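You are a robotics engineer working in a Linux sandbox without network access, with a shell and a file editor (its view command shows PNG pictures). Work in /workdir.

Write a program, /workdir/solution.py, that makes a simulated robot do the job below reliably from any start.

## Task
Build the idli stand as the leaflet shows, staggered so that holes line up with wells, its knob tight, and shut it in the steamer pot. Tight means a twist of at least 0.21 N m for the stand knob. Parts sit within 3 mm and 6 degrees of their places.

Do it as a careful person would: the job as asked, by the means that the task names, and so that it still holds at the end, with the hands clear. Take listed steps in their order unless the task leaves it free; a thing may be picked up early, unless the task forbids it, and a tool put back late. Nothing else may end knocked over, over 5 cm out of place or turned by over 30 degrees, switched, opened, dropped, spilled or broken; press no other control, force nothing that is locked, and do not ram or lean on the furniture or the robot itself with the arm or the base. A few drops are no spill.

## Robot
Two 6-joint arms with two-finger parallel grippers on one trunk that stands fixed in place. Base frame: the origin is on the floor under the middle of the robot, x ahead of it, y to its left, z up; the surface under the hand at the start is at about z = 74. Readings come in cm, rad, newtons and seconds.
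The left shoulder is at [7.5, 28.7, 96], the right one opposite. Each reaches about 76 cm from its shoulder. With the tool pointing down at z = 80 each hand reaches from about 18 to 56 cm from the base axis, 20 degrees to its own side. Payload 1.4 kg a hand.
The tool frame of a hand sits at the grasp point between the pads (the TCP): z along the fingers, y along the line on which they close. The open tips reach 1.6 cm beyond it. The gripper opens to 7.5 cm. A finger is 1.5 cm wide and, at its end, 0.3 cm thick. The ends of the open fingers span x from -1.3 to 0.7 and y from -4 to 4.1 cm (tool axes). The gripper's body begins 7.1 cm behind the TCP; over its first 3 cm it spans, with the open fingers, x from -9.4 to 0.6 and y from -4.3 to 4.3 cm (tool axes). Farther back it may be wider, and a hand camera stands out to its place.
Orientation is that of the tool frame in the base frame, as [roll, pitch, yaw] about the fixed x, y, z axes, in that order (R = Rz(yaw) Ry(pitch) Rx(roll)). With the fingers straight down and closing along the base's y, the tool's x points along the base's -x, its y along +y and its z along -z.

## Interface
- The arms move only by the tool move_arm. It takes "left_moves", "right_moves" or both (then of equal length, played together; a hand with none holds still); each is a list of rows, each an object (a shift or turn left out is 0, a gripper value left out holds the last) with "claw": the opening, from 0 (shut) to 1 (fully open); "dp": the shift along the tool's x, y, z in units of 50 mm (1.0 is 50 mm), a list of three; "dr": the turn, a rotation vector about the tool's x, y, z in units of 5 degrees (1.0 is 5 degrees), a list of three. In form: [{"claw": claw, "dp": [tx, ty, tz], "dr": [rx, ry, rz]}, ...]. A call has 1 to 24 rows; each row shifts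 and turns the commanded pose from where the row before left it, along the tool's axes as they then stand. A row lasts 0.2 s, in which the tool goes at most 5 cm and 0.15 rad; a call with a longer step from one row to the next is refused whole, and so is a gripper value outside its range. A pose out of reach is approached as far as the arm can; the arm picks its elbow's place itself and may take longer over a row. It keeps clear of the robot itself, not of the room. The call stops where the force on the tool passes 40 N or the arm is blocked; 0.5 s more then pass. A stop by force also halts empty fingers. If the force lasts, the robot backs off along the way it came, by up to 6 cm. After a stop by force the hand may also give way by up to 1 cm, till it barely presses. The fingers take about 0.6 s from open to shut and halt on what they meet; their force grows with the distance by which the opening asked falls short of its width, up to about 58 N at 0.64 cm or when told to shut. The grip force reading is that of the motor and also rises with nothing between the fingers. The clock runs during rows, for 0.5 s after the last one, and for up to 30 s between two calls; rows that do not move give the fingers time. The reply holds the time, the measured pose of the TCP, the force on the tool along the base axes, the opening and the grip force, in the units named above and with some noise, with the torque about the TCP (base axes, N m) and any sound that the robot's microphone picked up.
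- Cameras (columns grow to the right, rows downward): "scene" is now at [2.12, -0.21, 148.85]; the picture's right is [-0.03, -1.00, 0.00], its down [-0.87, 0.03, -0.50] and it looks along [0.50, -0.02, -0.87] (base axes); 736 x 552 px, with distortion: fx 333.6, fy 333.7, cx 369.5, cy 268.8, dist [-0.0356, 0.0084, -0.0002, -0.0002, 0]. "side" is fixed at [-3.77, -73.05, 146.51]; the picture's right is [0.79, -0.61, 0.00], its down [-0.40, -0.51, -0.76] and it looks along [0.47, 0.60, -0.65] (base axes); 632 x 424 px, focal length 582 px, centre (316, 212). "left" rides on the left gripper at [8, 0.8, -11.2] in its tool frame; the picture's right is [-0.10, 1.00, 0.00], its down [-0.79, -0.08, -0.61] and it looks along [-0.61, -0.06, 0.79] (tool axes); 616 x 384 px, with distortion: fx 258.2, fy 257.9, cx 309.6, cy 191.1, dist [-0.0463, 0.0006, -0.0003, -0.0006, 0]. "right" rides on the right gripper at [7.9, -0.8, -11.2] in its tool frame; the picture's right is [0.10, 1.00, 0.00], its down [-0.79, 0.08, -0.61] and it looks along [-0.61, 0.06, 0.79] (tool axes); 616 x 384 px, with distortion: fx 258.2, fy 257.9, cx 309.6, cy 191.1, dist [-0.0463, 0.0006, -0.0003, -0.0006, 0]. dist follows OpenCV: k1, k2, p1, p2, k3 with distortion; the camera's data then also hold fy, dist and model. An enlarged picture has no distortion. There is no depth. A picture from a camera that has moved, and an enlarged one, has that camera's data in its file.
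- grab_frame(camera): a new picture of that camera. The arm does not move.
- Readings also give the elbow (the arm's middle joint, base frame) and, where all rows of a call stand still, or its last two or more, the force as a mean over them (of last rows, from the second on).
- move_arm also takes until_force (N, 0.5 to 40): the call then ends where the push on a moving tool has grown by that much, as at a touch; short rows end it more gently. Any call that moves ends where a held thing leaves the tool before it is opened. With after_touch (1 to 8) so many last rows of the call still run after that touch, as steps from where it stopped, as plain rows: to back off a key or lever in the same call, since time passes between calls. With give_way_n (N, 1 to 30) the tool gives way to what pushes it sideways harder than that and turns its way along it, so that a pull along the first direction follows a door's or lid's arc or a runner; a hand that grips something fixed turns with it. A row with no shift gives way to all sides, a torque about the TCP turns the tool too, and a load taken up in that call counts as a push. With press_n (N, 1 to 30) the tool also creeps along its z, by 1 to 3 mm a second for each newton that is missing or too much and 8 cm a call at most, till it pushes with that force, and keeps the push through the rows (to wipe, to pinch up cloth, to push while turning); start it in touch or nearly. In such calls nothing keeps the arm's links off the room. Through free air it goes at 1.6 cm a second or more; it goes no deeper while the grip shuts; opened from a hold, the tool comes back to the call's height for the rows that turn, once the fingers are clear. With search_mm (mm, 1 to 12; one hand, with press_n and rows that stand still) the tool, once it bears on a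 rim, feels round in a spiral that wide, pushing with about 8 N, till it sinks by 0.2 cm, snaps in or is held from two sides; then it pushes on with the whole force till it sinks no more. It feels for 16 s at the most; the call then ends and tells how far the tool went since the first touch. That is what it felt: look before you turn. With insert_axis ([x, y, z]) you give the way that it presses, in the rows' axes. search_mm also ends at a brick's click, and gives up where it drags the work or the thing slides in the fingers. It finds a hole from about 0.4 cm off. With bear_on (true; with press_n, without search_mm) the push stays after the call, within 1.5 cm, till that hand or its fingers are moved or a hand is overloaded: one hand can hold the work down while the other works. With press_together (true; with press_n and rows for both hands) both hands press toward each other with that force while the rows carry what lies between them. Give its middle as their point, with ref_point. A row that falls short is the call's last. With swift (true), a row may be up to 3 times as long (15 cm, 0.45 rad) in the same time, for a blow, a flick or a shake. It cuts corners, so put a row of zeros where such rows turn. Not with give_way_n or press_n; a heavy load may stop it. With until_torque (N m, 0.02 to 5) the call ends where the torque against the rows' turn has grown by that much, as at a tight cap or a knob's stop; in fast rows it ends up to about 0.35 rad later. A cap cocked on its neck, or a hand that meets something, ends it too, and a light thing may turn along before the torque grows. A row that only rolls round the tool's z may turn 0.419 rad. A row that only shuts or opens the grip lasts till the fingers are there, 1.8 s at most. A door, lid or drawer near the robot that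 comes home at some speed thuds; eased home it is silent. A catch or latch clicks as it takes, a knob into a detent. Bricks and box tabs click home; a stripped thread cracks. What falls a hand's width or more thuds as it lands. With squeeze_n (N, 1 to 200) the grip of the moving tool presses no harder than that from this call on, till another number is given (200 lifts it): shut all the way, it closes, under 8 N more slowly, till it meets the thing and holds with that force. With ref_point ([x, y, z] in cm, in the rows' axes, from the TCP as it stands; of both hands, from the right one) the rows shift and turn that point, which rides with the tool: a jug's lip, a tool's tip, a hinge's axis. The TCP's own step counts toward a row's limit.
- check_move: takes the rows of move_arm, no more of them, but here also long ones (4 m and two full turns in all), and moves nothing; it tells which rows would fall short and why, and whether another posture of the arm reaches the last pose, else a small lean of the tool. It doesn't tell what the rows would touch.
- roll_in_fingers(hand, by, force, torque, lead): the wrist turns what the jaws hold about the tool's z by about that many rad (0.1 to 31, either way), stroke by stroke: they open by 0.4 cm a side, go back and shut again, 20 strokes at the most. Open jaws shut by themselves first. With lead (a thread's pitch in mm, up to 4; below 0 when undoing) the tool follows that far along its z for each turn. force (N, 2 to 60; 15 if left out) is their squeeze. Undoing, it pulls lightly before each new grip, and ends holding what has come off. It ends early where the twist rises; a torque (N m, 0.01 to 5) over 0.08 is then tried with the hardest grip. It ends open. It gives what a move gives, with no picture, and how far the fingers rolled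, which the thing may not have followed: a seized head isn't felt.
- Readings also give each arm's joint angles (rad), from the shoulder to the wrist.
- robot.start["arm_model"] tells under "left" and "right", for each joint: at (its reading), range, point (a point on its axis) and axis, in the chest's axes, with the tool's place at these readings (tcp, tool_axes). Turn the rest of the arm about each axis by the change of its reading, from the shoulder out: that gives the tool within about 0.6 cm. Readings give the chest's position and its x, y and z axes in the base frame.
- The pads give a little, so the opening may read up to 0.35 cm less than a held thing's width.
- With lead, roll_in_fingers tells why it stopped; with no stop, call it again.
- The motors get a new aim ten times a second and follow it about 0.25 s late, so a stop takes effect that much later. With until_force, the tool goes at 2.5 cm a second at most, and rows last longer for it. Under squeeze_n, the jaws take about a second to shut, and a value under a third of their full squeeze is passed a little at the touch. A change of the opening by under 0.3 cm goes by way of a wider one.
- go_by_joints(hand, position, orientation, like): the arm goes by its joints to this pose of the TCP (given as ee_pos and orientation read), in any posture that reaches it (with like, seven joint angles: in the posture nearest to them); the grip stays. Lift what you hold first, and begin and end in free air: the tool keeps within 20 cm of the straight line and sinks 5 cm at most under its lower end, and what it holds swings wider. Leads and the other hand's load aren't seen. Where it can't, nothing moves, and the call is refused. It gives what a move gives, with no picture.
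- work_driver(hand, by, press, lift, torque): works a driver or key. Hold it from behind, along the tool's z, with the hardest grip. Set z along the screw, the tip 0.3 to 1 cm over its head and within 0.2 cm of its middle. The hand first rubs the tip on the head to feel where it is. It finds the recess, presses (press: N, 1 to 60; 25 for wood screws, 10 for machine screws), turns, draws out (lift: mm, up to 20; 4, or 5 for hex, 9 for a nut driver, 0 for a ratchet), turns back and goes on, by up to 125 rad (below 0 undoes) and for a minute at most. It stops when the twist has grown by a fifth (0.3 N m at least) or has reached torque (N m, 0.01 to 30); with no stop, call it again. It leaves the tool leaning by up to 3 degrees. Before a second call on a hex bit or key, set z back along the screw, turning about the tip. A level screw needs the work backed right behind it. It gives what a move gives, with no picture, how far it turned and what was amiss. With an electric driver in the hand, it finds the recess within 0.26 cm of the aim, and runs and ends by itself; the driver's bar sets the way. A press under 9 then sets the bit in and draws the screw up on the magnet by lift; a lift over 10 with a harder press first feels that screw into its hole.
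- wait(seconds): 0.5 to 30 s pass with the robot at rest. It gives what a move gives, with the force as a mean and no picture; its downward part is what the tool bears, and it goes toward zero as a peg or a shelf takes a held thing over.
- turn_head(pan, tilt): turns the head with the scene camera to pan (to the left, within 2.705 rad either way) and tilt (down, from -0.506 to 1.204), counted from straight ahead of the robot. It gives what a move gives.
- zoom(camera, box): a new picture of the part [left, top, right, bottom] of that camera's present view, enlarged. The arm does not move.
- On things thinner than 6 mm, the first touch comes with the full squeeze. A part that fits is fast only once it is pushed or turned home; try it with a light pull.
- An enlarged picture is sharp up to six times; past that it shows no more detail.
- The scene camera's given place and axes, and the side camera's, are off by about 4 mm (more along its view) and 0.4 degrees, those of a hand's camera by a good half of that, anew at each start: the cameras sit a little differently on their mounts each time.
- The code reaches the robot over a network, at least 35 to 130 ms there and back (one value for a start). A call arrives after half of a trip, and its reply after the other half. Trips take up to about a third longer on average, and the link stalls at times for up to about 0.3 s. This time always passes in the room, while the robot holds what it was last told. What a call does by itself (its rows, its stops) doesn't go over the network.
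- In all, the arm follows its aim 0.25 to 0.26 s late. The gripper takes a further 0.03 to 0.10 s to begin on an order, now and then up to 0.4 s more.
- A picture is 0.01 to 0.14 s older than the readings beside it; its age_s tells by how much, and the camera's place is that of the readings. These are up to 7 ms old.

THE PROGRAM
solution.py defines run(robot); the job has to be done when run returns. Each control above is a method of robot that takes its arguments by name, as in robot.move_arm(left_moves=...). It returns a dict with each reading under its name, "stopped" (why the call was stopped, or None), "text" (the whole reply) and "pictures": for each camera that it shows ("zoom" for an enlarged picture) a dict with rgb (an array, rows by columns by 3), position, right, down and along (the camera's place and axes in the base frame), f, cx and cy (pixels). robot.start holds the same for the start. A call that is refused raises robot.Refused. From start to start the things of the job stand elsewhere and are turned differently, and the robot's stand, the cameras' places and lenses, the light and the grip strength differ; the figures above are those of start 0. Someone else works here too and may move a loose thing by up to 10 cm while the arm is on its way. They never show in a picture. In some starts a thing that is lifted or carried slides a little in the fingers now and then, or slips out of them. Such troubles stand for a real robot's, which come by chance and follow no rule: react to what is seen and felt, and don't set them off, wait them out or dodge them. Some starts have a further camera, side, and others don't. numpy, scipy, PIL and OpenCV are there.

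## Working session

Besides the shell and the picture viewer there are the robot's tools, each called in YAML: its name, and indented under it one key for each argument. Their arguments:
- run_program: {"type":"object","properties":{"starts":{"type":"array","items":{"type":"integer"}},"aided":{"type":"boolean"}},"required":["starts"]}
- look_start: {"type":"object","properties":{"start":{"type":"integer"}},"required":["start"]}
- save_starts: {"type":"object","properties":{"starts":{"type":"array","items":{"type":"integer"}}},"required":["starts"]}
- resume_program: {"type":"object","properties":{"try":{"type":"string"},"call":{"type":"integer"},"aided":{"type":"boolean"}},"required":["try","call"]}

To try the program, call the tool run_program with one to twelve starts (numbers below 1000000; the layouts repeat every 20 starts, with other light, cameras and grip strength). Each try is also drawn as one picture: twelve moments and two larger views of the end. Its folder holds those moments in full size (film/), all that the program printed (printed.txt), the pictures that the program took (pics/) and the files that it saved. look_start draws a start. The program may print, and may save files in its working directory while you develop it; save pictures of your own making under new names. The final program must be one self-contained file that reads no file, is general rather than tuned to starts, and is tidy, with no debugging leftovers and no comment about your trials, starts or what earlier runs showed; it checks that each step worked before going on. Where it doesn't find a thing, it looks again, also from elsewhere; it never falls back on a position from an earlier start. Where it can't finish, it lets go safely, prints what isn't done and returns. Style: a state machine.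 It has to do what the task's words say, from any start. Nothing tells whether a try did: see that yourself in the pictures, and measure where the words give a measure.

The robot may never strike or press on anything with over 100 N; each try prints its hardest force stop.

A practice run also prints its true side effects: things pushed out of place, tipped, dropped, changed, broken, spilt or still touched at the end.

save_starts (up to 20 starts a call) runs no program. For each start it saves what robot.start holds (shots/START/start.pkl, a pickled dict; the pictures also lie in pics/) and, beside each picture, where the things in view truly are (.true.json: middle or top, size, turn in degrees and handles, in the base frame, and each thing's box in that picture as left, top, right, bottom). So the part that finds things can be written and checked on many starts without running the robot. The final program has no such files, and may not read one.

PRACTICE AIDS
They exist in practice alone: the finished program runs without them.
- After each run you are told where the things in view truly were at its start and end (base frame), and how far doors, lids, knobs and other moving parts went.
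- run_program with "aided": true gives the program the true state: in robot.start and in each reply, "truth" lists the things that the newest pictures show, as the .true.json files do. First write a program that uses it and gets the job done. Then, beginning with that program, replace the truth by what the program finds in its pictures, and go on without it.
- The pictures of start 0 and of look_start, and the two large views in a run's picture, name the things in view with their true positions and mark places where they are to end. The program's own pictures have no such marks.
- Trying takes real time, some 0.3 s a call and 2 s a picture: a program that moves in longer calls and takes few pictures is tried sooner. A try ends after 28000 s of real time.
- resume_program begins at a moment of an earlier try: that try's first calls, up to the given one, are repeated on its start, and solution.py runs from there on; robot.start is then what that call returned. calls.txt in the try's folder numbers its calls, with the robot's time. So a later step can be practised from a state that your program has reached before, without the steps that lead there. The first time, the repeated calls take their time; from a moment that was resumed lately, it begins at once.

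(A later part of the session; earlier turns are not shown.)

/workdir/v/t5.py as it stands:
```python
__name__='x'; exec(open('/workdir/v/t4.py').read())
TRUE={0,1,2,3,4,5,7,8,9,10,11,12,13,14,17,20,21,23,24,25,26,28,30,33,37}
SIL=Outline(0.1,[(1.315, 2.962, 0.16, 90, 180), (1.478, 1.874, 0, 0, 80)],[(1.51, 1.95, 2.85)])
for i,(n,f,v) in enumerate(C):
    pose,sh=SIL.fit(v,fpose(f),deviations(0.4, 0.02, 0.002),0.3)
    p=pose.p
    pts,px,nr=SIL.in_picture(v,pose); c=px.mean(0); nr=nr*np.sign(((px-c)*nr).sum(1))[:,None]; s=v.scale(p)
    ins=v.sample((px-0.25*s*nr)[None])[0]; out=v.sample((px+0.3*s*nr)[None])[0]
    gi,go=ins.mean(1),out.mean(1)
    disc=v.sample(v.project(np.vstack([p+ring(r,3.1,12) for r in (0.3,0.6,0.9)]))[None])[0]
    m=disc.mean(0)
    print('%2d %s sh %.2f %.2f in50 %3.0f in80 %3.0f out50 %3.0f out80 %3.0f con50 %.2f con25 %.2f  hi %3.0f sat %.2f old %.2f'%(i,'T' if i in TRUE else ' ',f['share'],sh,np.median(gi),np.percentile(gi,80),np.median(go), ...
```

```bash
cd /workdir; cp -r src v/src_019; cat v/t4.py; echo ----; cat v/t3.py; echo ----; cat v/t2.py; echo ---; python3 v/t5.py; sed -n 1,60p runs/019_start41/log.txt | cut -c1-200
```

```text
exec(open('/workdir/tools/runlib.py').read())
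def mk(d):
    v=View.__new__(View); vars(v).update(d); v.pose=Pose(*d['pose']); return v
C=[(n,f,mk(d)) for n,f,d in pickle.load(open('v/knobs.pkl','rb'))]
C=[c for c in C if c[2].size.min()>10]
C.sort(key=lambda c:-c[1]['share'])
if __name__=='__main__':
    print(len(C))
    sheet([crop(v,KNOB.outline,[fpose(f)],1.7) for n,f,v in C[:120]],15,124,'v/a.png',['%d %.2f'%(i,c[1]['share']) for i,c in enumerate(C[:120])])
----
exec(open('/workdir/tools/runlib.py').read())
import glob,re
C=[]
for d in sorted(glob.glob('runs/01[89]_start*')):
    n=d.split('/')[1]; r=Run(n); seen={}
    for f in r.fits:
        if f['tag']=='KNOB.outline' and f['p'][2]<76 and f['sigma'][2]<0.03 and f['call'] in r.files:
            key=(round(f['p'][0]),round(f['p'][1]),round(f['vp'][0]/5),round(f['vp'][1]/5))
            seen[key]=seen.get(key,0)+1
            if seen[key] in (1,8) and f['share']>0.27: C.append((n,f,r.view(f)))
print(len(C))
o=[]
for n,f,v in C:
    px=v.project(f['p']+2*UP); h=int(4.2*v.scale(f['p'])); x0,y0=np.maximum(px.astype(int)-h,0)
    v.rgb=v.rgb[y0:y0+2*h,x0:x0+2*h].copy(); v.centre=v.centre-[x0,y0]; v.size=np.array(v.rgb.shape[1::-1])
    o.append((n,f,dict(vars(v),pose=(v.pose.p,v.pose.R))))
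pickle.dump(o,open('v/knobs.pkl','wb'))
----
exec(open('/workdir/tools/runlib.py').read())
np.set_printoptions(precision=2,suppress=True,linewidth=200)
ims=[]
for s in (41,43,45):
    D=pickle.load(open(f'runs/020_start{s}/fric.pkl','rb'))
    for side in ('left','right'):
        E=[d for d in D if d['side']==side]
        A=np.array([d['ang'] for d in E])[:,[0,1,3,4,5,6]]; Q=np.array([d['q'] for d in E]); C=np.array([d['cmd'] for d in E])
        sg=np.sign([np.corrcoef(np.diff(A[:,j]),np.diff(Q[:,j]))[0,1] for j in range(6)]); A=A*sg; off=np.round(np.median(Q-A,0)/(np.pi/2))*np.pi/2; A+=off
        tags=np.array([d['tag'] for d in E])
        if s==41: print(sg,off,np.median(Q-A,0)*1000,np.std(Q-A,0)*1000,'creep',np.diff(A,axis=0)[tags[1:]=='wait'][:6]*1000)
        for tag in '01':
            I=np.nonzero(tags==tag)[0]; e=(C-A)[I]*1000; m=(A[I]-A[I-1])*1000
            if s==43: ims.append(np.hstack([scatter(m[:,j],e[:,j],(-60,60),(-25,25),f'{side}{tag} j{j}') for j in range(6)]))
            base=E[0]['base']; tip=lambda q:arm_frames(base,q)[-1].apply(TIP)
            def pred(x): return np.clip(A[I-1],C[I]-x[:6]-x[6:],C[I]-x[:6]+x[6:])
            x=least_squares(lambda x:(pred(x)-A[I]).ravel()*1000,np.r_[np.zeros(6),np.full(6,.004)],x_scale=.001).x
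            rms=lambda P:np.std([tip(p)-tip(a) for p,a in zip(P,A[I])],0)
            print(s,side,tag,'off',x[:6]*1000,'band',x[6:]*1000,'res',np.std(pred(x)-A[I],0)*1000,'tip',rms(pred(x)),'naive',rms(A[I-1]+C[I]-C[I-1]),'none',rms(C[I]))
cv2.imwrite('v/a.png',np.vstack(ims))
---
 0 T sh 0.63 0.70 in50  32 in80  40 out50  68 out80 107 con50 0.49 con25 -0.39  hi 110 sat 0.04 old 0.40
 1 T sh 0.61 0.77 in50  37 in80  44 out50 109 out80 124 con50 0.63 con25 0.51  hi 143 sat 0.17 old 0.54
 2 T sh 0.58 0.80 in50  26 in80  44 out50  70 out80  93 con50 0.54 con25 -0.26  hi  92 sat 0.09 old 0.58
 3 T sh 0.58 0.83 in50  39 in80  45 out50 122 out80 129 con50 0.64 con25 0.58  hi 143 sat 0.17 old 0.57
 4 T sh 0.57 0.77 in50  31 in80  49 out50 137 out80 141 con50 0.64 con25 0.51  hi 144 sat 0.03 old 0.66
 5 T sh 0.57 0.83 in50  31 in80  51 out50 138 out80 141 con50 0.65 con25 0.52  hi 143 sat 0.03 old 0.66
 6   sh 0.55 0.67 in50  75 in80  87 out50 119 out80 132 con50 0.30 con25 0.21  hi  39 sat 0.74 old 0.52
 7 T sh 0.55 0.87 in50  57 in80  66 out50 164 out80 181 con50 0.61 con25 0.54  hi 174 sat 0.08 old 0.53
 8 T sh 0.55 0.70 in50  38 in80  46 out50 121 out80 128 con50 0.64 con25 0.58  hi 143 sat 0.17 old 0.57
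 9 T sh 0.54 0.73 in50  46 in80  55 out50  40 out80 134 con50 -0.15 con25 -0.51  hi 159 sat 0.08 old 0.06
10 T sh 0.54 0.87 in50  47 in80  59 out50 162 out80 169 con50 0.64 con25 0.55  hi 185 sat 0.11 old 0.60
11 T sh 0.53 0.83 in50  26 in80  46 out50  69 out80  93 con50 0.54 con25 -0.35  hi  91 sat 0.10 old 0.59
12 T sh 0.51 0.87 in50  47 in80  60 out50 162 out80 168 con50 0.64 con25 0.55  hi 185 sat 0.11 old 0.60
13 T sh 0.51 0.83 in50  26 in80  45 out50  70 out80  94 con50 0.53 con25 -0.33  hi  91 sat 0.09 old 0.58
14 T sh 0.50 0.83 in50  41 in80  56 out50 143 out80 158 con50 0.64 con25 0.50  hi 170 sat 0.08 old 0.62
15   sh 0.50 0.63 in50  74 in80  88 out50 119 out80 133 con50 0.30 con25 0.20  hi  40 sat 0.76 old 0.57
16   sh 0.50 0.57 in50  79 in80  90 out50 116 out80 131 con50 0.31 con25 0.23  hi  42 sat 0.75 old 0.49
17 T sh 0.50 0.87 in50  25 in80  40 out50 128 out80 144 con50 0.70 con25 0.53  hi 130 sat 0.06 old 0.66
18   sh 0.49 0.63 in50 147 in80 169 out50 113 out80 121 con50 -0.34 con25 -0.79  hi 205 sat 0.10 old -0.88
19   sh 0.49 0.53 in50  78 in80  89 out50 116 out80 129 con50 0.28 con25 0.20  hi  48 sat 0.74 old 0.55
20 T sh 0.49 0.83 in50  38 in80  54 out50 170 out80 189 con50 0.70 con25 0.51  hi 173 sat 0.05 old 0.65
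21 T sh 0.47 0.87 in50  41 in80  56 out50 143 out80 157 con50 0.64 con25 0.49  hi 170 sat 0.08 old 0.61
22   sh 0.47 0.60 in50 146 in80 162 out50 114 out80 121 con50 -0.34 con25 -0.86  hi 204 sat 0.10 old -0.89
23 T sh 0.47 0.80 in50  55 in80  63 out50 165 out80 181 con50 0.62 con25 0.58  hi 173 sat 0.08 old 0.56
24 T sh 0.47 0.80 in50  38 in80  56 out50 170 out80 190 con50 0.68 con25 0.51  hi 173 sat 0.06 old 0.65
25 T sh 0.46 0.83 in50  47 in80  59 out50 163 out80 169 con50 0.64 con25 0.55  hi 184 sat 0.11 old 0.60
26 T sh 0.46 0.83 in50  47 in80  59 out50 163 out80 169 con50 0.64 con25 0.55  hi 184 sat 0.11 old 0.60
27   sh 0.43 0.53 in50  75 in80  89 out50 115 out80 131 con50 0.30 con25 0.21  hi  42 sat 0.70 old 0.56
28 T sh 0.43 0.83 in50  48 in80  60 out50 167 out80 173 con50 0.64 con25 0.54  hi 192 sat 0.11 old 0.60
29   sh 0.43 0.50 in50  37 in80  45 out50 102 out80 130 con50 0.54 con25 0.02  hi  39 sat 0.24 old 0.60
30 T sh 0.42 0.63 in50  36 in80  72 out50 123 out80 145 con50 0.51 con25 0.33  hi 167 sat 0.07 old 0.58
31   sh 0.41 0.47 in50  66 in80  73 out50  69 out80  78 con50 -0.01 con25 -0.76  hi  75 sat 0.33 old 0.04
32   sh 0.41 0.47 in50  33 in80  44 out50  43 out80  54 con50 0.26 con25 -0.00  hi  49 sat 0.81 old 0.19
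33 T sh 0.39 0.67 in50  40 in80  73 out50 124 out80 149 con50 0.49 con25 0.38  hi 167 sat 0.07 old 0.59
34   sh 0.39 0.53 in50  33 in80  46 out50  44 out80  57 con50 0.23 con25 0.01  hi  51 sat 0.82 old 0.19
35   sh 0.37 0.47 in50 100 in80 127 out50  70 out80  83 con50 -0.25 con25 -0.89  hi 112 sat 0.43 old -0.06
36   sh 0.34 0.47 in50 180 in80 197 out50 197 out80 212 con50 0.04 con25 -0.78  hi 184 sat 0.21 old 0.18
37 T sh 0.33 0.63 in50  36 in80  71 out50 125 out80 150 con50 0.50 con25 0.36  hi 167 sat 0.07 old 0.59
38   sh 0.32 0.53 in50  75 in80  95 out50  77 out80 100 con50 -0.03 con25 -0.72  hi 107 sat 0.53 old 0.08
39   sh 0.32 0.53 in50  15 in80  19 out50  36 out80  48 con50 0.54 con25 0.41  hi  18 sat 1.71 old 0.65
40   sh 0.32 0.40 in50  33 in80  61 out50  40 out80  80 con50 0.09 con25 -0.15  hi  29 sat 1.59 old 0.64
41   sh 0.30 0.33 in50  40 in80  49 out50  61 out80 146 con50 0.44 con25 0.17  hi  41 sat 0.30 old 0.72
42   sh 0.29 0.43 in50 106 in80 118 out50  89 out80 110 con50 -0.07 con25 -0.23  hi 115 sat 0.31 old -0.23
43   sh 0.28 0.30 in50 165 in80 196 out50  77 out80 184 con50 -0.43 con25 -3.06  hi 198 sat 0.10 old -3.00
44   sh 0.28 0.47 in50 145 in80 153 out50 206 out80 216 con50 0.27 con25 -0.07  hi 155 sat 0.03 old 0.33
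45   sh 0.28 0.00 in50  40 in80  50 out50  65 out80 162 con50 0.36 con25 0.04  hi  32 sat 0.95 old 0.63
46   sh 0.28 0.27 in50  82 in80 102 out50 103 out80 138 con50 0.31 con25 -0.07  hi 121 sat 0.50 old 0.19
47   sh 0.28 0.00 in50  71 in80 155 out50  39 out80  57 con50 -0.05 con25 -1.73  hi 190 sat 0.06 old -2.51
48   sh 0.28 0.30 in50 191 in80 219 out50 172 out80 219 con50 -0.00 con25 -0.21  hi 220 sat 0.28 old 0.02
== begin call 0 t 0 real 0 cpu 1
    scene tiers 0 top_spacer False covered False plates 4 spacers 4 knob True
       stand [ 45.56 -13.75  74.36] yaw 0 lean 0.2
       pot [ 50.12 -36.87  74.42] yaw 0 lean 0.3
       lid [ 33.7  -50.42  74.24] yaw 0 lean 0.5
       knob [ 21.71 -30.9   74.19] yaw -0 lean 0.2
       spacer [ 23.68 -13.87  74.2 ] yaw -0 lean 0.0
       spacer [ 27.68 -40.04  74.2 ] yaw -0 lean 0.0
       spacer [37.02 -8.93 74.2 ] yaw -0 lean 0.0
       spacer [ 29.77 -15.06  74.2 ] yaw -0 lean 0.0
       plate [50.37  5.09 75.87] yaw -53 lean 0.3
       plate [32.29  6.02 75.76] yaw -38 lean 0.3
       plate [33.21 24.08 75.81] yaw 57 lean 0.4
       plate [51.31 23.17 75.88] yaw 17 lean 0.3
    scene tiers 0 top_spacer False covered False plates 4 spacers 4 knob True
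== calibrate call 35 t 10 real 87 cpu 6
    cal left [0.03] 
    cal left [1.31 1.24] 
    cal left [1.75 1.46 0.88] 
    cal left [2.43 1.86 0.29 1.47] 
    cal left [2.98 2.12 0.58 1.08 2.41] 
    cal left [3.36 2.32 0.96 1.2  1.97 2.11] [ 0.18 -0.21  0.09 -0.33 -0.99 -0.56 -0.02 -0.57 -0.08  0.19 -0.02 -0.18  0.11 -0.21  0.    0.12  0.28  0.36  0.02]
    cal left [3.43 2.73 1.15 1.39 1.93 2.35 3.17] [ 0.02 -0.   -0.13 -0.23 -0.89 -0.7  -0.03 -0.41 -0.05  0.22 -0.06 -0.1  -0.04 -0.28  0.01  0.08  0.26  0.4   0.1 ]
    cal left [3.43 2.73 1.15 1.39 1.93 2.35 3.17] [ 0.02 -0.   -0.13 -0.23 -0.89 -0.7  -0.03 -0.41 -0.05  0.22 -0.06 -0.1  -0.04 -0.28  0.01  0.08  0.26  0.4   0.1 ]
== calibrate call 50 t 44 real 157 cpu 7
    cal right [0.05] 
    cal right [0.5  0.46] 
    cal right [0.47 0.54 1.  ] 
    cal right [0.61 0.9  0.67 0.7 ] 
    cal right [0.99 1.25 0.61 0.58 2.34] 
    cal right [1.47 1.58 0.78 0.63 2.2  2.03] [-0.03 -0.26 -0.28 -2.66  0.3   0.58 -1.09 -0.04  0.01  0.35  0.08 -0.54 -0.05 -0.03 -0.02  0.22  0.21  0.32 -0.14]
    cal right [1.82 2.44 0.9  0.41 2.21 1.81 4.21] [-0.03 -0.17 -0.28 -2.65  0.33  0.54 -1.13 -0.03  0.03  0.37  0.05 -0.54 -0.03 -0.1  -0.01  0.26  0.18  0.27 -0.15]
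    cal right [1.82 2.44 0.9  0.41 2.21 1.81 4.21] [-0.03 -0.17 -0.28 -2.65  0.33  0.54 -1.13 -0.03  0.03  0.37  0.05 -0.54 -0.03 -0.1  -0.01  0.26  0.18  0.27 -0.15]
== look call 67 t 75 real 224 cpu 9
    state at call 67
    scene tiers 0 top_spacer False covered False plates 4 spacers 4 knob True
== pick call 83 t 75 real 264 cpu 12
    spacer [36.48 -8.97 74.2 ] right [37.07 34.57 75.3   0.   46.98] -> thread
    settle 85 [36.38 -8.98 78.19] lag [ 0.12  0.03  0.11  0.04 -0.08  0.07] F [-1.1  0.4  2.6] T [ 0.01  0.04 -0.06] trim [-0.02 -0.11 -0.26]
      fit SPACER.handle pic 86 moved [ 0.04 -0.15 -0.33] lean 0.0 yaw 0 share 0.97
    sight spacer [36.52 -9.12 73.86] off [ 0.04 -0.15 -0.33] ERR [ 0.02 -0.12 -0.14] tilt 0
    slide 87 [36.65 -8.93 76.27] lag [-0.11 -0.17 -0.11 -0.06  0.2   0.15] F [-3.  -1.4  4.1] T [-0.08  0.11  0.  ]
    slide 88 [36.62 -9.22 75.4 ] lag [-0.09  0.12  0.07 -0.02 -0.26 -0.26] F [0.1 1.  2.3] T [-0.01  0.08 -0.07]
    slide 89 [36.56 -9.18 74.95] lag [-0.02  0.08  0.01 -0.1   0.32 -0.13] F [-0.2 -1.1  3.3] T [-0.06  0.09  0.05]
    settle 89 [36.56 -9.18 74.95] lag [-0.02  0.08  0.01 -0.1   0.32 -0.13] F [-0.2 -1.1  3.3] T [-0.06  0.09  0.05] trim [-0.05 -0.05 -0.18]
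    grip 90 opening 1.41 [36.55 -9.19 74.96] lag [-0.01  0.09  0.   -0.03  0.37 -0.16] F [ 0.9  1.  -0.2] T [-0.04  0.01  0.02]
== thread call 90 t 91 real 289 cpu 12
    slide 91 [36.35 -9.26 77.6 ] lag [ 0.19  0.16  0.36  0.24 -0.08 -0.26] F [ 1.7 -0.1 -5.8] T [ 0.03 -0.11  0.09]
    settle 93 [ 45.2  -13.99  93.63] lag [-0.01  0.08 -0.04  0.05  0.03  0.11] F [-1.8 -0.4  0.2] T [0.02 0.02 0.02] trim [ 0.28 -0.08  0.02]
      fit ROD pic 94 moved [ 0.01 -0.29 -0.33] lean 0.2 yaw -0 share 0.98
      fit SPACER.handle pic 94 moved [ 0.18  0.01 -0.03] lean 0.4 yaw -13 share 0.72
      fit SPACER.handle pic 94 moved [ 0.17  0.01 -0.01] lean 0.9 yaw -11 share 0.74
    track True [ 45.31 -13.96  92.48] yaw -13 lean 0.4 ERR [ 0.11 -0.26 -0.32] tilt 1
    rod [ 45.2  -14.09  89.96] off [ 0.03 -0.25 -0.33] [42.37 22.3  93.59  0.1  47.27]
    slide 95 [ 45.32 -14.05  92.76] lag [-0.33 -0.14 -0.38 -0.42  0.19  0.39] F [1.2 1.4 3.3] T [-0.04  0.15 -0.06]
    slide 96 [ 45.   -14.26  91.88] lag [-0.02  0.07 -0.05  0.07  0.22  0.05] F [1.  0.6 0.8] T [-0.05  0.06 -0.06]
    slide 97 [ 44.92 -14.22  91.37] lag [ 0.06  0.02  0.07  0.04 -0.11  0.  ] F [-0.8  0.  -0.4] T [-0.03 -0.05 -0.01]
    slide 98 [ 44.96 -14.09  90.5 ] lag [ 0.02 -0.1  -0.01  0.04 -0.1  -0.23] F [ 0.4 -0.3  3.2] T [-0.02  0.06  0.03]
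    slide 99 [ 44.96 -14.19  89.81] lag [ 0.02 -0.01  0.08  0.13 -0.31 -0.11] F [2.1 0.4 1.1] T [-0.06  0.08 -0.02]
    slide 100 [ 45.04 -14.17  79.02] lag [-0.06 -0.02  0.11 -0.11 -0.26 -0.09] F [0.4 1.1 1.4] T [-0.04  0.11  0.02]
```

```bash
cd /workdir; for f in u9 u10 u11 w1 w2 t1; do echo "## $f"; cut -c1-260 v/$f.py; done; grep -h -A1 "^    track" runs/019_start4[1345]/log.txt | grep -v "^--" | cut -c1-130 | head -70
```

```text
## u9
exec(open('/workdir/tools/runlib.py').read())
for s in (42,47):
    r=Run(f'018_start{s}')
    for f in r.fits:
        if 'NEAR_RIM' in f['tag']:
            p,sh=eval(f['tag']).fit(r.view(f),gpose(f),f['sigma'],f['reach']); print(s,f['tag'],p.p-f['gp'],sh,'was',f['p']-f['gp'])
## u10
exec(open('/workdir/tools/runlib.py').read())
ims=[]
for s in (44,40):
    r=Run(f'018_start{s}'); calls=sorted(r.dev['states'])
    call=[c for c,st in r.dev['states'].items() if any(a['load'] for a in st['arms'])][0]
    job=replay(r,call); sc=job.scene; sc.overview=replay(r,calls[calls.index(call)-1]).scene.overview
    print(np.array(sc.handy_spots(job.taken,sc.things,job.arms))[:,:2].T, job.aside_goal(job.taken).best(job.carrier,job.carrier.load)[0])
    ch=Chart([sc.overview]); seeds=[one.p+ring(one.kind.radius+2.5,0,36) for one in (sc.stand,sc.lid,job.taken) if one]; bare=ch.bare_table(seeds)
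    im=cv2.resize(ch.rgb,None,fx=.5,fy=.5,interpolation=cv2.INTER_AREA); im[bare]=im[bare]*.5+[0,120,0]; ims.append(im[::-1,::-1])
sheet(ims,2,700,'v/a.png')
## u11
exec(open('/workdir/tools/runlib.py').read())
r=Run('018_start42'); ims=[]
for f in r.fits:
    if f['tag']=='holes' and f['share']>=9 and 77<f['p'][2]<79:
        v=r.view(f); p,sh=PLATE.outline.fit(v,gpose(f),f['sigma'],f['reach']); print(f['call'],f['gp'],f['p'],f['share'],p.p,p.lean/DEG,sh)
        ims.append(crop(v,PLATE.outline,[p]))
sheet(ims,3,600,'v/a.png')
## w1
exec(open('/workdir/tools/runlib.py').read())
r=Run('019_start47'); print(r.n)
F=[f for f in r.fits if f['tag']=='PLATE.outline' and f['vp'][2]<140 and f['call']>463]
print([(f['call'],round(f['share'],2)) for f in F[:8]])
sheet([show(r,f['call']) for f in (F[1],F[2],F[4],F[5])],2,700,'v/a.png')
for f in F[:7]:
    p,sh=PLATE.outline.fit(r.view(f),gpose(f),deviations(.5,.5,.05,.1),1.2); print(f['call'],f['p'],'%.2f'%f['share'],p.p,p.R[:2,2]/DEG,'%.2f'%sh)
## w2
exec(open('/workdir/tools/runlib.py').read())
for s in (47,43,46,41):
    r=Run(f'019_start{s}')
    F=[f for f in r.fits if f['tag']=='PLATE.outline' and f['vp'][2]<140 and f['gp'][2]>86 and f['reach']>1]
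    R=[(f['share'],*PLATE.outline.fit(r.view(f),gpose(f),f['sigma'],f['reach'])) for f in F]
    print(s,' '.join('%.2f>%.2f(%.1f)'%(a,b,p.p[2]) for a,p,b in R if a<.65), 'min',min(b for a,p,b in R))
r=Run('019_start47'); job=Job(Stub(r.dev['start']))
for tag,side,p,w in (('47 ok',1,(56,-1.9),26),('47 blk',1,(56.4,-1.6),32),('41 ok',1,(46.5,-14),32),('43 4ok blk',0,(48.4,3.3),32),('43 ok',0,(50.2,2.9),26),('43 blk',0,(50.5,2.8),32),('43 5ok blk',0,(52.3,1.8),20),('43 ok',0,(57.8,1.1),20),('46 blk',1,(53.1,-
    a=job.arms[side]; a.weight=-w; P=np.r_[p,90.5]; g=grasp_pose(P,bearing(P-a.base)+30*DEG,25*DEG); aim=a.aim_for(g); a.weight=0; z=a.aim_for(g)
    print(tag,w,'reach %.0f'%flat(P-a.base),'defl %.1f cm %.1f deg'%(np.linalg.norm(aim.p-z.p),np.linalg.norm(aim.twist_from(z)[3:])/DEG),(arm_joints(a.base,aim)-arm_joints(a.base,z))/DEG)
## t1
exec(open('/workdir/tools/runlib.py').read())
r=Run('019_start44'); cs=[c for c in r.files if 655<c<672]; print(cs)
ims=[cv2.imread(r.d+'/pics/'+r.files[c])[...,::-1] for c in (cs[0],cs[1],cs[2])]
sheet(ims,3,620,'v/a.png',cs)
    track True [ 45.31 -13.96  92.48] yaw -13 lean 0.4 ERR [ 0.11 -0.26 -0.32] tilt 1
    rod [ 45.2  -14.09  89.96] off [ 0.03 -0.25 -0.33] [42.37 22.3  93.59  0.1  47.27]
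    track True [ 45.06 -13.72  93.51] yaw -69 lean 0.5 ERR [ 0.16 -0.02 -0.09] yaw -0 tilt 1
    rod [ 45.3  -13.9   90.29] off [ 0.04 -0.03 -0.  ] [42.58 22.25 93.92  0.06 47.2 ]
    track True [ 45.17 -14.07  92.56] yaw -56 lean 0.1 ERR [-0.03 -0.07 -0.24] tilt 0
    rod [ 45.2 -14.   90. ] off [ 0.02 -0.03 -0.3 ] [42.37 22.2  93.52  0.03 47.07]
    track True [ 45.09 -13.82  93.79] yaw -10 lean 0.5 ERR [ 0.09 -0.02 -0.11] yaw -0 tilt 1
    rod [ 45.18 -13.97  90.3 ] off [ 0.  0. -0.] [42.29 22.31 93.86 29.8  40.54]
    track True [ 45.41 -14.15  92.51] yaw 75 lean 0.4 ERR [ 0.01 -0.15 -0.09] tilt 1
    rod [ 45.12 -14.09  90.13] off [-0.07 -0.05 -0.17] [42.04 22.   93.52  0.13 15.98]
    track True [ 45.19 -13.55  93.37] yaw -72 lean 0.5 ERR [ 0.09 -0.05 -0.13] yaw -1 tilt 1
    rod [ 45.19 -14.04  90.3 ] off [ 0.  0. -0.] [ 58.96 -48.29  93.89 -17.56  40.01]
    track True [ 45.05 -13.94  92.68] yaw -63 lean 0.3 ERR [ 0.05 -0.34 -0.22] tilt 1
    rod [ 45.2  -14.27  90.05] off [ 0.05 -0.33 -0.25] [42.03 22.35 93.53 -0.07 25.08]
    track True [ 45.03 -13.82  93.87] yaw -9 lean 0.1 ERR [ 0.13 -0.02 -0.13] yaw 0 tilt 0
    rod [ 45.15 -13.94  90.3 ] off [ 0.  0. -0.] [42.27 22.3  93.79  4.78 39.43]
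    track True [ 45.17 -14.13  92.46] yaw 72 lean 0.2 ERR [ 0.37 -0.03  0.06] tilt 1
    rod [ 45.35 -13.97  90.47] off [0.18 0.07 0.17] [ 58.97 -48.35  94.07  15.01  46.85]
    track True [ 49.68 -36.81 106.58] yaw -78 lean 1.0 ERR [ 0.18 -0.11 -0.12] tilt 1
    slide 601 [ 49.49 -36.98 108.26] lag [ 0.09 -0.02 -0.05 -0.37 -0.11 -0.02] F [-0.6 -0.6 -7.6] T [ 0.    0.06 -0.01]
    track True [ 49.61 -37.   106.52] yaw -78 lean 0.4 ERR [ 0.11 -0.1  -0.08] tilt 0
    slide 603 [ 49.54 -36.95 102.81] lag [ 0.1   0.02  0.14 -0.51 -0.56  0.07] F [ 3.7 -0.6 -3.4] T [0.03 0.16 0.  ]
    track True [ 49.73 -36.93  89.64] yaw -78 lean 0.2 ERR [ 0.13 -0.03 -0.06] tilt 0
    slide 610 [ 49.58 -36.9   91.42] lag [ 0.03 -0.04  0.05 -0.   -0.24 -0.02] F [-1.2 -0.6 -6.9] T [0.   0.02 0.01]
    track True [ 49.75 -36.94  89.66] yaw -78 lean 0.3 ERR [ 0.15 -0.04 -0.04] tilt 0
    slide 613 [ 49.7  -36.93  91.46] lag [-0.11 -0.04  0.03  0.07  0.01 -0.15] F [ 2.3 -1.1 -6.2] T [-0.01  0.07  0.03]
    track True [ 49.77 -36.92  89.65] yaw -78 lean 0.0 ERR [ 0.17 -0.12 -0.05] tilt 0
    slide 619 [ 49.61 -37.02  91.34] lag [-0.02  0.05 -0.34 -0.07  0.26  0.04] F [ 1.5  0.2 -5.3] T [ 0.    0.09 -0.01]
    track True [ 49.88 -36.79  89.82] yaw 42 lean 0.9 ERR [ 0.08 -0.09 -0.08] tilt 1
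    slide 648 [ 50.03 -37.07  91.39] lag [-0.07 -0.06 -0.15 -0.68  0.08  0.18] F [-0.3  1.4 -6.4] T [-0.01  0.04 -0.06]
    track True [ 49.75 -37.11  89.62] yaw 42 lean 0.4 ERR [ 0.15 -0.11 -0.08] tilt 0
    slide 654 [ 49.91 -37.1   91.15] lag [ 0.02  0.09  0.08  0.41 -0.    0.08] F [-1.2  0.1 -5.7] T [0.01 0.04 0.03]
    track True [ 49.69 -36.99  89.49] yaw 42 lean 0.3 ERR [ 0.09 -0.09 -0.11] tilt 0
    slide 660 [ 49.86 -36.99  91.05] lag [ 0.06  0.02  0.21  0.02 -0.3  -0.07] F [-0.1  0.  -7.2] T [-0.06  0.07  0.  ]
    track True [ 49.68 -36.88  89.69] yaw 42 lean 0.3 ERR [ 0.08 -0.08 -0.01] tilt 0
    slide 666 [ 50.06 -36.94  91.4 ] lag [-0.04 -0.09 -0.19 -0.01  0.42 -0.08] F [-0.6 -0.7 -4.2] T [0.02 0.25 0.01]
    track True [ 49.76 -36.8   89.87] yaw 43 lean 0.3 ERR [ 0.06 -0.1  -0.13] tilt 0
    slide 702 [ 49.69 -36.91  91.43] lag [-0.01 -0.03 -0.15 -0.16  0.33  0.03] F [ 6.1 -1.3 -5.1] T [ 0.    0.17 -0.01]
    track True [ 49.77 -36.85  89.74] yaw 42 lean 0.2 ERR [ 0.07 -0.05 -0.06] tilt 0
    slide 708 [ 49.74 -36.98  91.3 ] lag [-0.01 -0.06 -0.05 -0.2  -0.03  0.14] F [-2.9  1.  -5.8] T [ 0.01  0.07 -0.02]
    track True [ 49.78 -36.86  89.69] yaw 42 lean 0.2 ERR [ 0.08 -0.06 -0.11] tilt 0
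    slide 711 [ 49.72 -37.08  91.28] lag [-0.03 -0.05 -0.01 -0.2  -0.01  0.1 ] F [-2.   1.8 -7. ] T [ 0.01  0.04 -0.05]
    track True [ 49.78 -37.06  89.67] yaw 43 lean 0.2 ERR [ 0.18 -0.06 -0.13] tilt 0
    slide 715 [ 49.7  -37.13  91.28] lag [-0.03  0.06  0.02  0.22 -0.05 -0.25] F [-0.3 -0.5 -5.8] T [0.07 0.11 0.01]
    track True [ 49.63 -37.    93.48] yaw 43 lean 0.5 ERR [ 0.13 -0.1   0.08] tilt 1
    slide 749 [ 49.76 -37.04  96.39] lag [ 0.07  0.01 -0.53  0.33  0.72 -0.12] F [-0.1 -0.1  0.1] T [0.02 0.11 0.01]
    track True [ 49.69 -36.78  90.09] yaw 43 lean 0.4 ERR [0.09 0.02 0.19] tilt 0
    slide 755 [ 49.83 -37.09  95.75] lag [-0.   -0.03  0.08 -0.43  0.02  0.37] F [-2.9  0.9 -2.3] T [-0.03  0.04 -0.03]
    track True [ 49.8  -37.05  90.29] yaw 43 lean 0.1 ERR [ 0.1  -0.05  0.19] tilt 1
    slide 761 [ 49.89 -37.09  95.95] lag [-0.1   0.06 -0.1   0.07 -0.1  -0.2 ] F [ 0.7  0.5 -1.3] T [ 0.01  0.01 -0.01]
    track True [ 49.7  -37.05  90.1 ] yaw 42 lean 0.1 ERR [ 0.1  -0.05  0.1 ] tilt 0
    slide 767 [ 49.78 -37.05  95.88] lag [-0.01  0.09  0.06  0.18 -0.07  0.86] F [-0.5 -0.1 -2.6] T [ 0.04  0.04 -0.01]
    track True [ 49.71 -36.91  90.51] yaw 43 lean 0.2 ERR [ 0.11 -0.01  0.21] tilt 1
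    slide 773 [ 49.84 -36.97  94.93] lag [-0.07  0.01 -0.5  -0.15  0.57 -0.21] F [-3.4  1.3 -1.8] T [ 0.02  0.16 -0.02]
    track True [47.17  4.02 92.37] yaw 10 lean 0.6 ERR [-0.53  0.02 -0.03] tilt 1
    rod [46.71  3.84 90.31] off [-0.23  0.04  0.  ] [ 48.57 -32.47  93.54  -0.14  46.92]
    track True [47.05  3.66 93.67] yaw -108 lean 0.4 ERR [-0.45  0.06 -0.03] yaw 0 tilt 0
    rod [46.95  3.82 90.31] off [-0.02  0.04 -0.  ] [ 48.7  -32.63  93.97   0.03  47.22]
    track True [46.88  4.11 92.57] yaw 31 lean 0.9 ERR [-0.62 -0.09 -0.13] tilt 1
    rod [46.82  3.82 90.17] off [-0.11 -0.09 -0.13] [53.18 39.66 93.61 -0.01 47.41]
    track True [46.84  4.01 93.75] yaw -47 lean 0.2 ERR [-0.46  0.11 -0.05] yaw -0 tilt 1
    rod [46.93  3.91 90.3 ] off [ 0.  0. -0.] [ 48.46 -32.47  93.88 -65.78  39.73]
    track True [46.94  3.91 92.56] yaw 6 lean 0.4 ERR [-0.56 -0.09 -0.04] tilt 0
    rod [46.74  3.77 90.25] off [-0.13 -0.11 -0.05] [53.23 39.69 93.65 -0.02 40.33]
    track True [46.97  4.07 93.63] yaw -107 lean 0.5 ERR [-0.43  0.07 -0.07] yaw 0 tilt 1
    rod [46.87  3.88 90.3 ] off [ 0.  0. -0.] [ 48.24 -32.49  93.64 -17.56  33.07]
    track True [46.93  3.53 92.66] yaw 23 lean 0.5 ERR [-0.67 -0.07 -0.04] tilt 0
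    rod [46.95  3.97 90.06] off [-0.    0.16 -0.24] [52.67 39.48 93.4   0.07 32.56]
    track True [46.86  3.87 92.22] yaw 21 lean 0.6 ERR [-0.64 -0.13  0.02] tilt 1
    rod [47.02  3.95 90.07] off [ 0.07  0.15 -0.23] [52.66 39.67 93.4   0.62 32.53]
```

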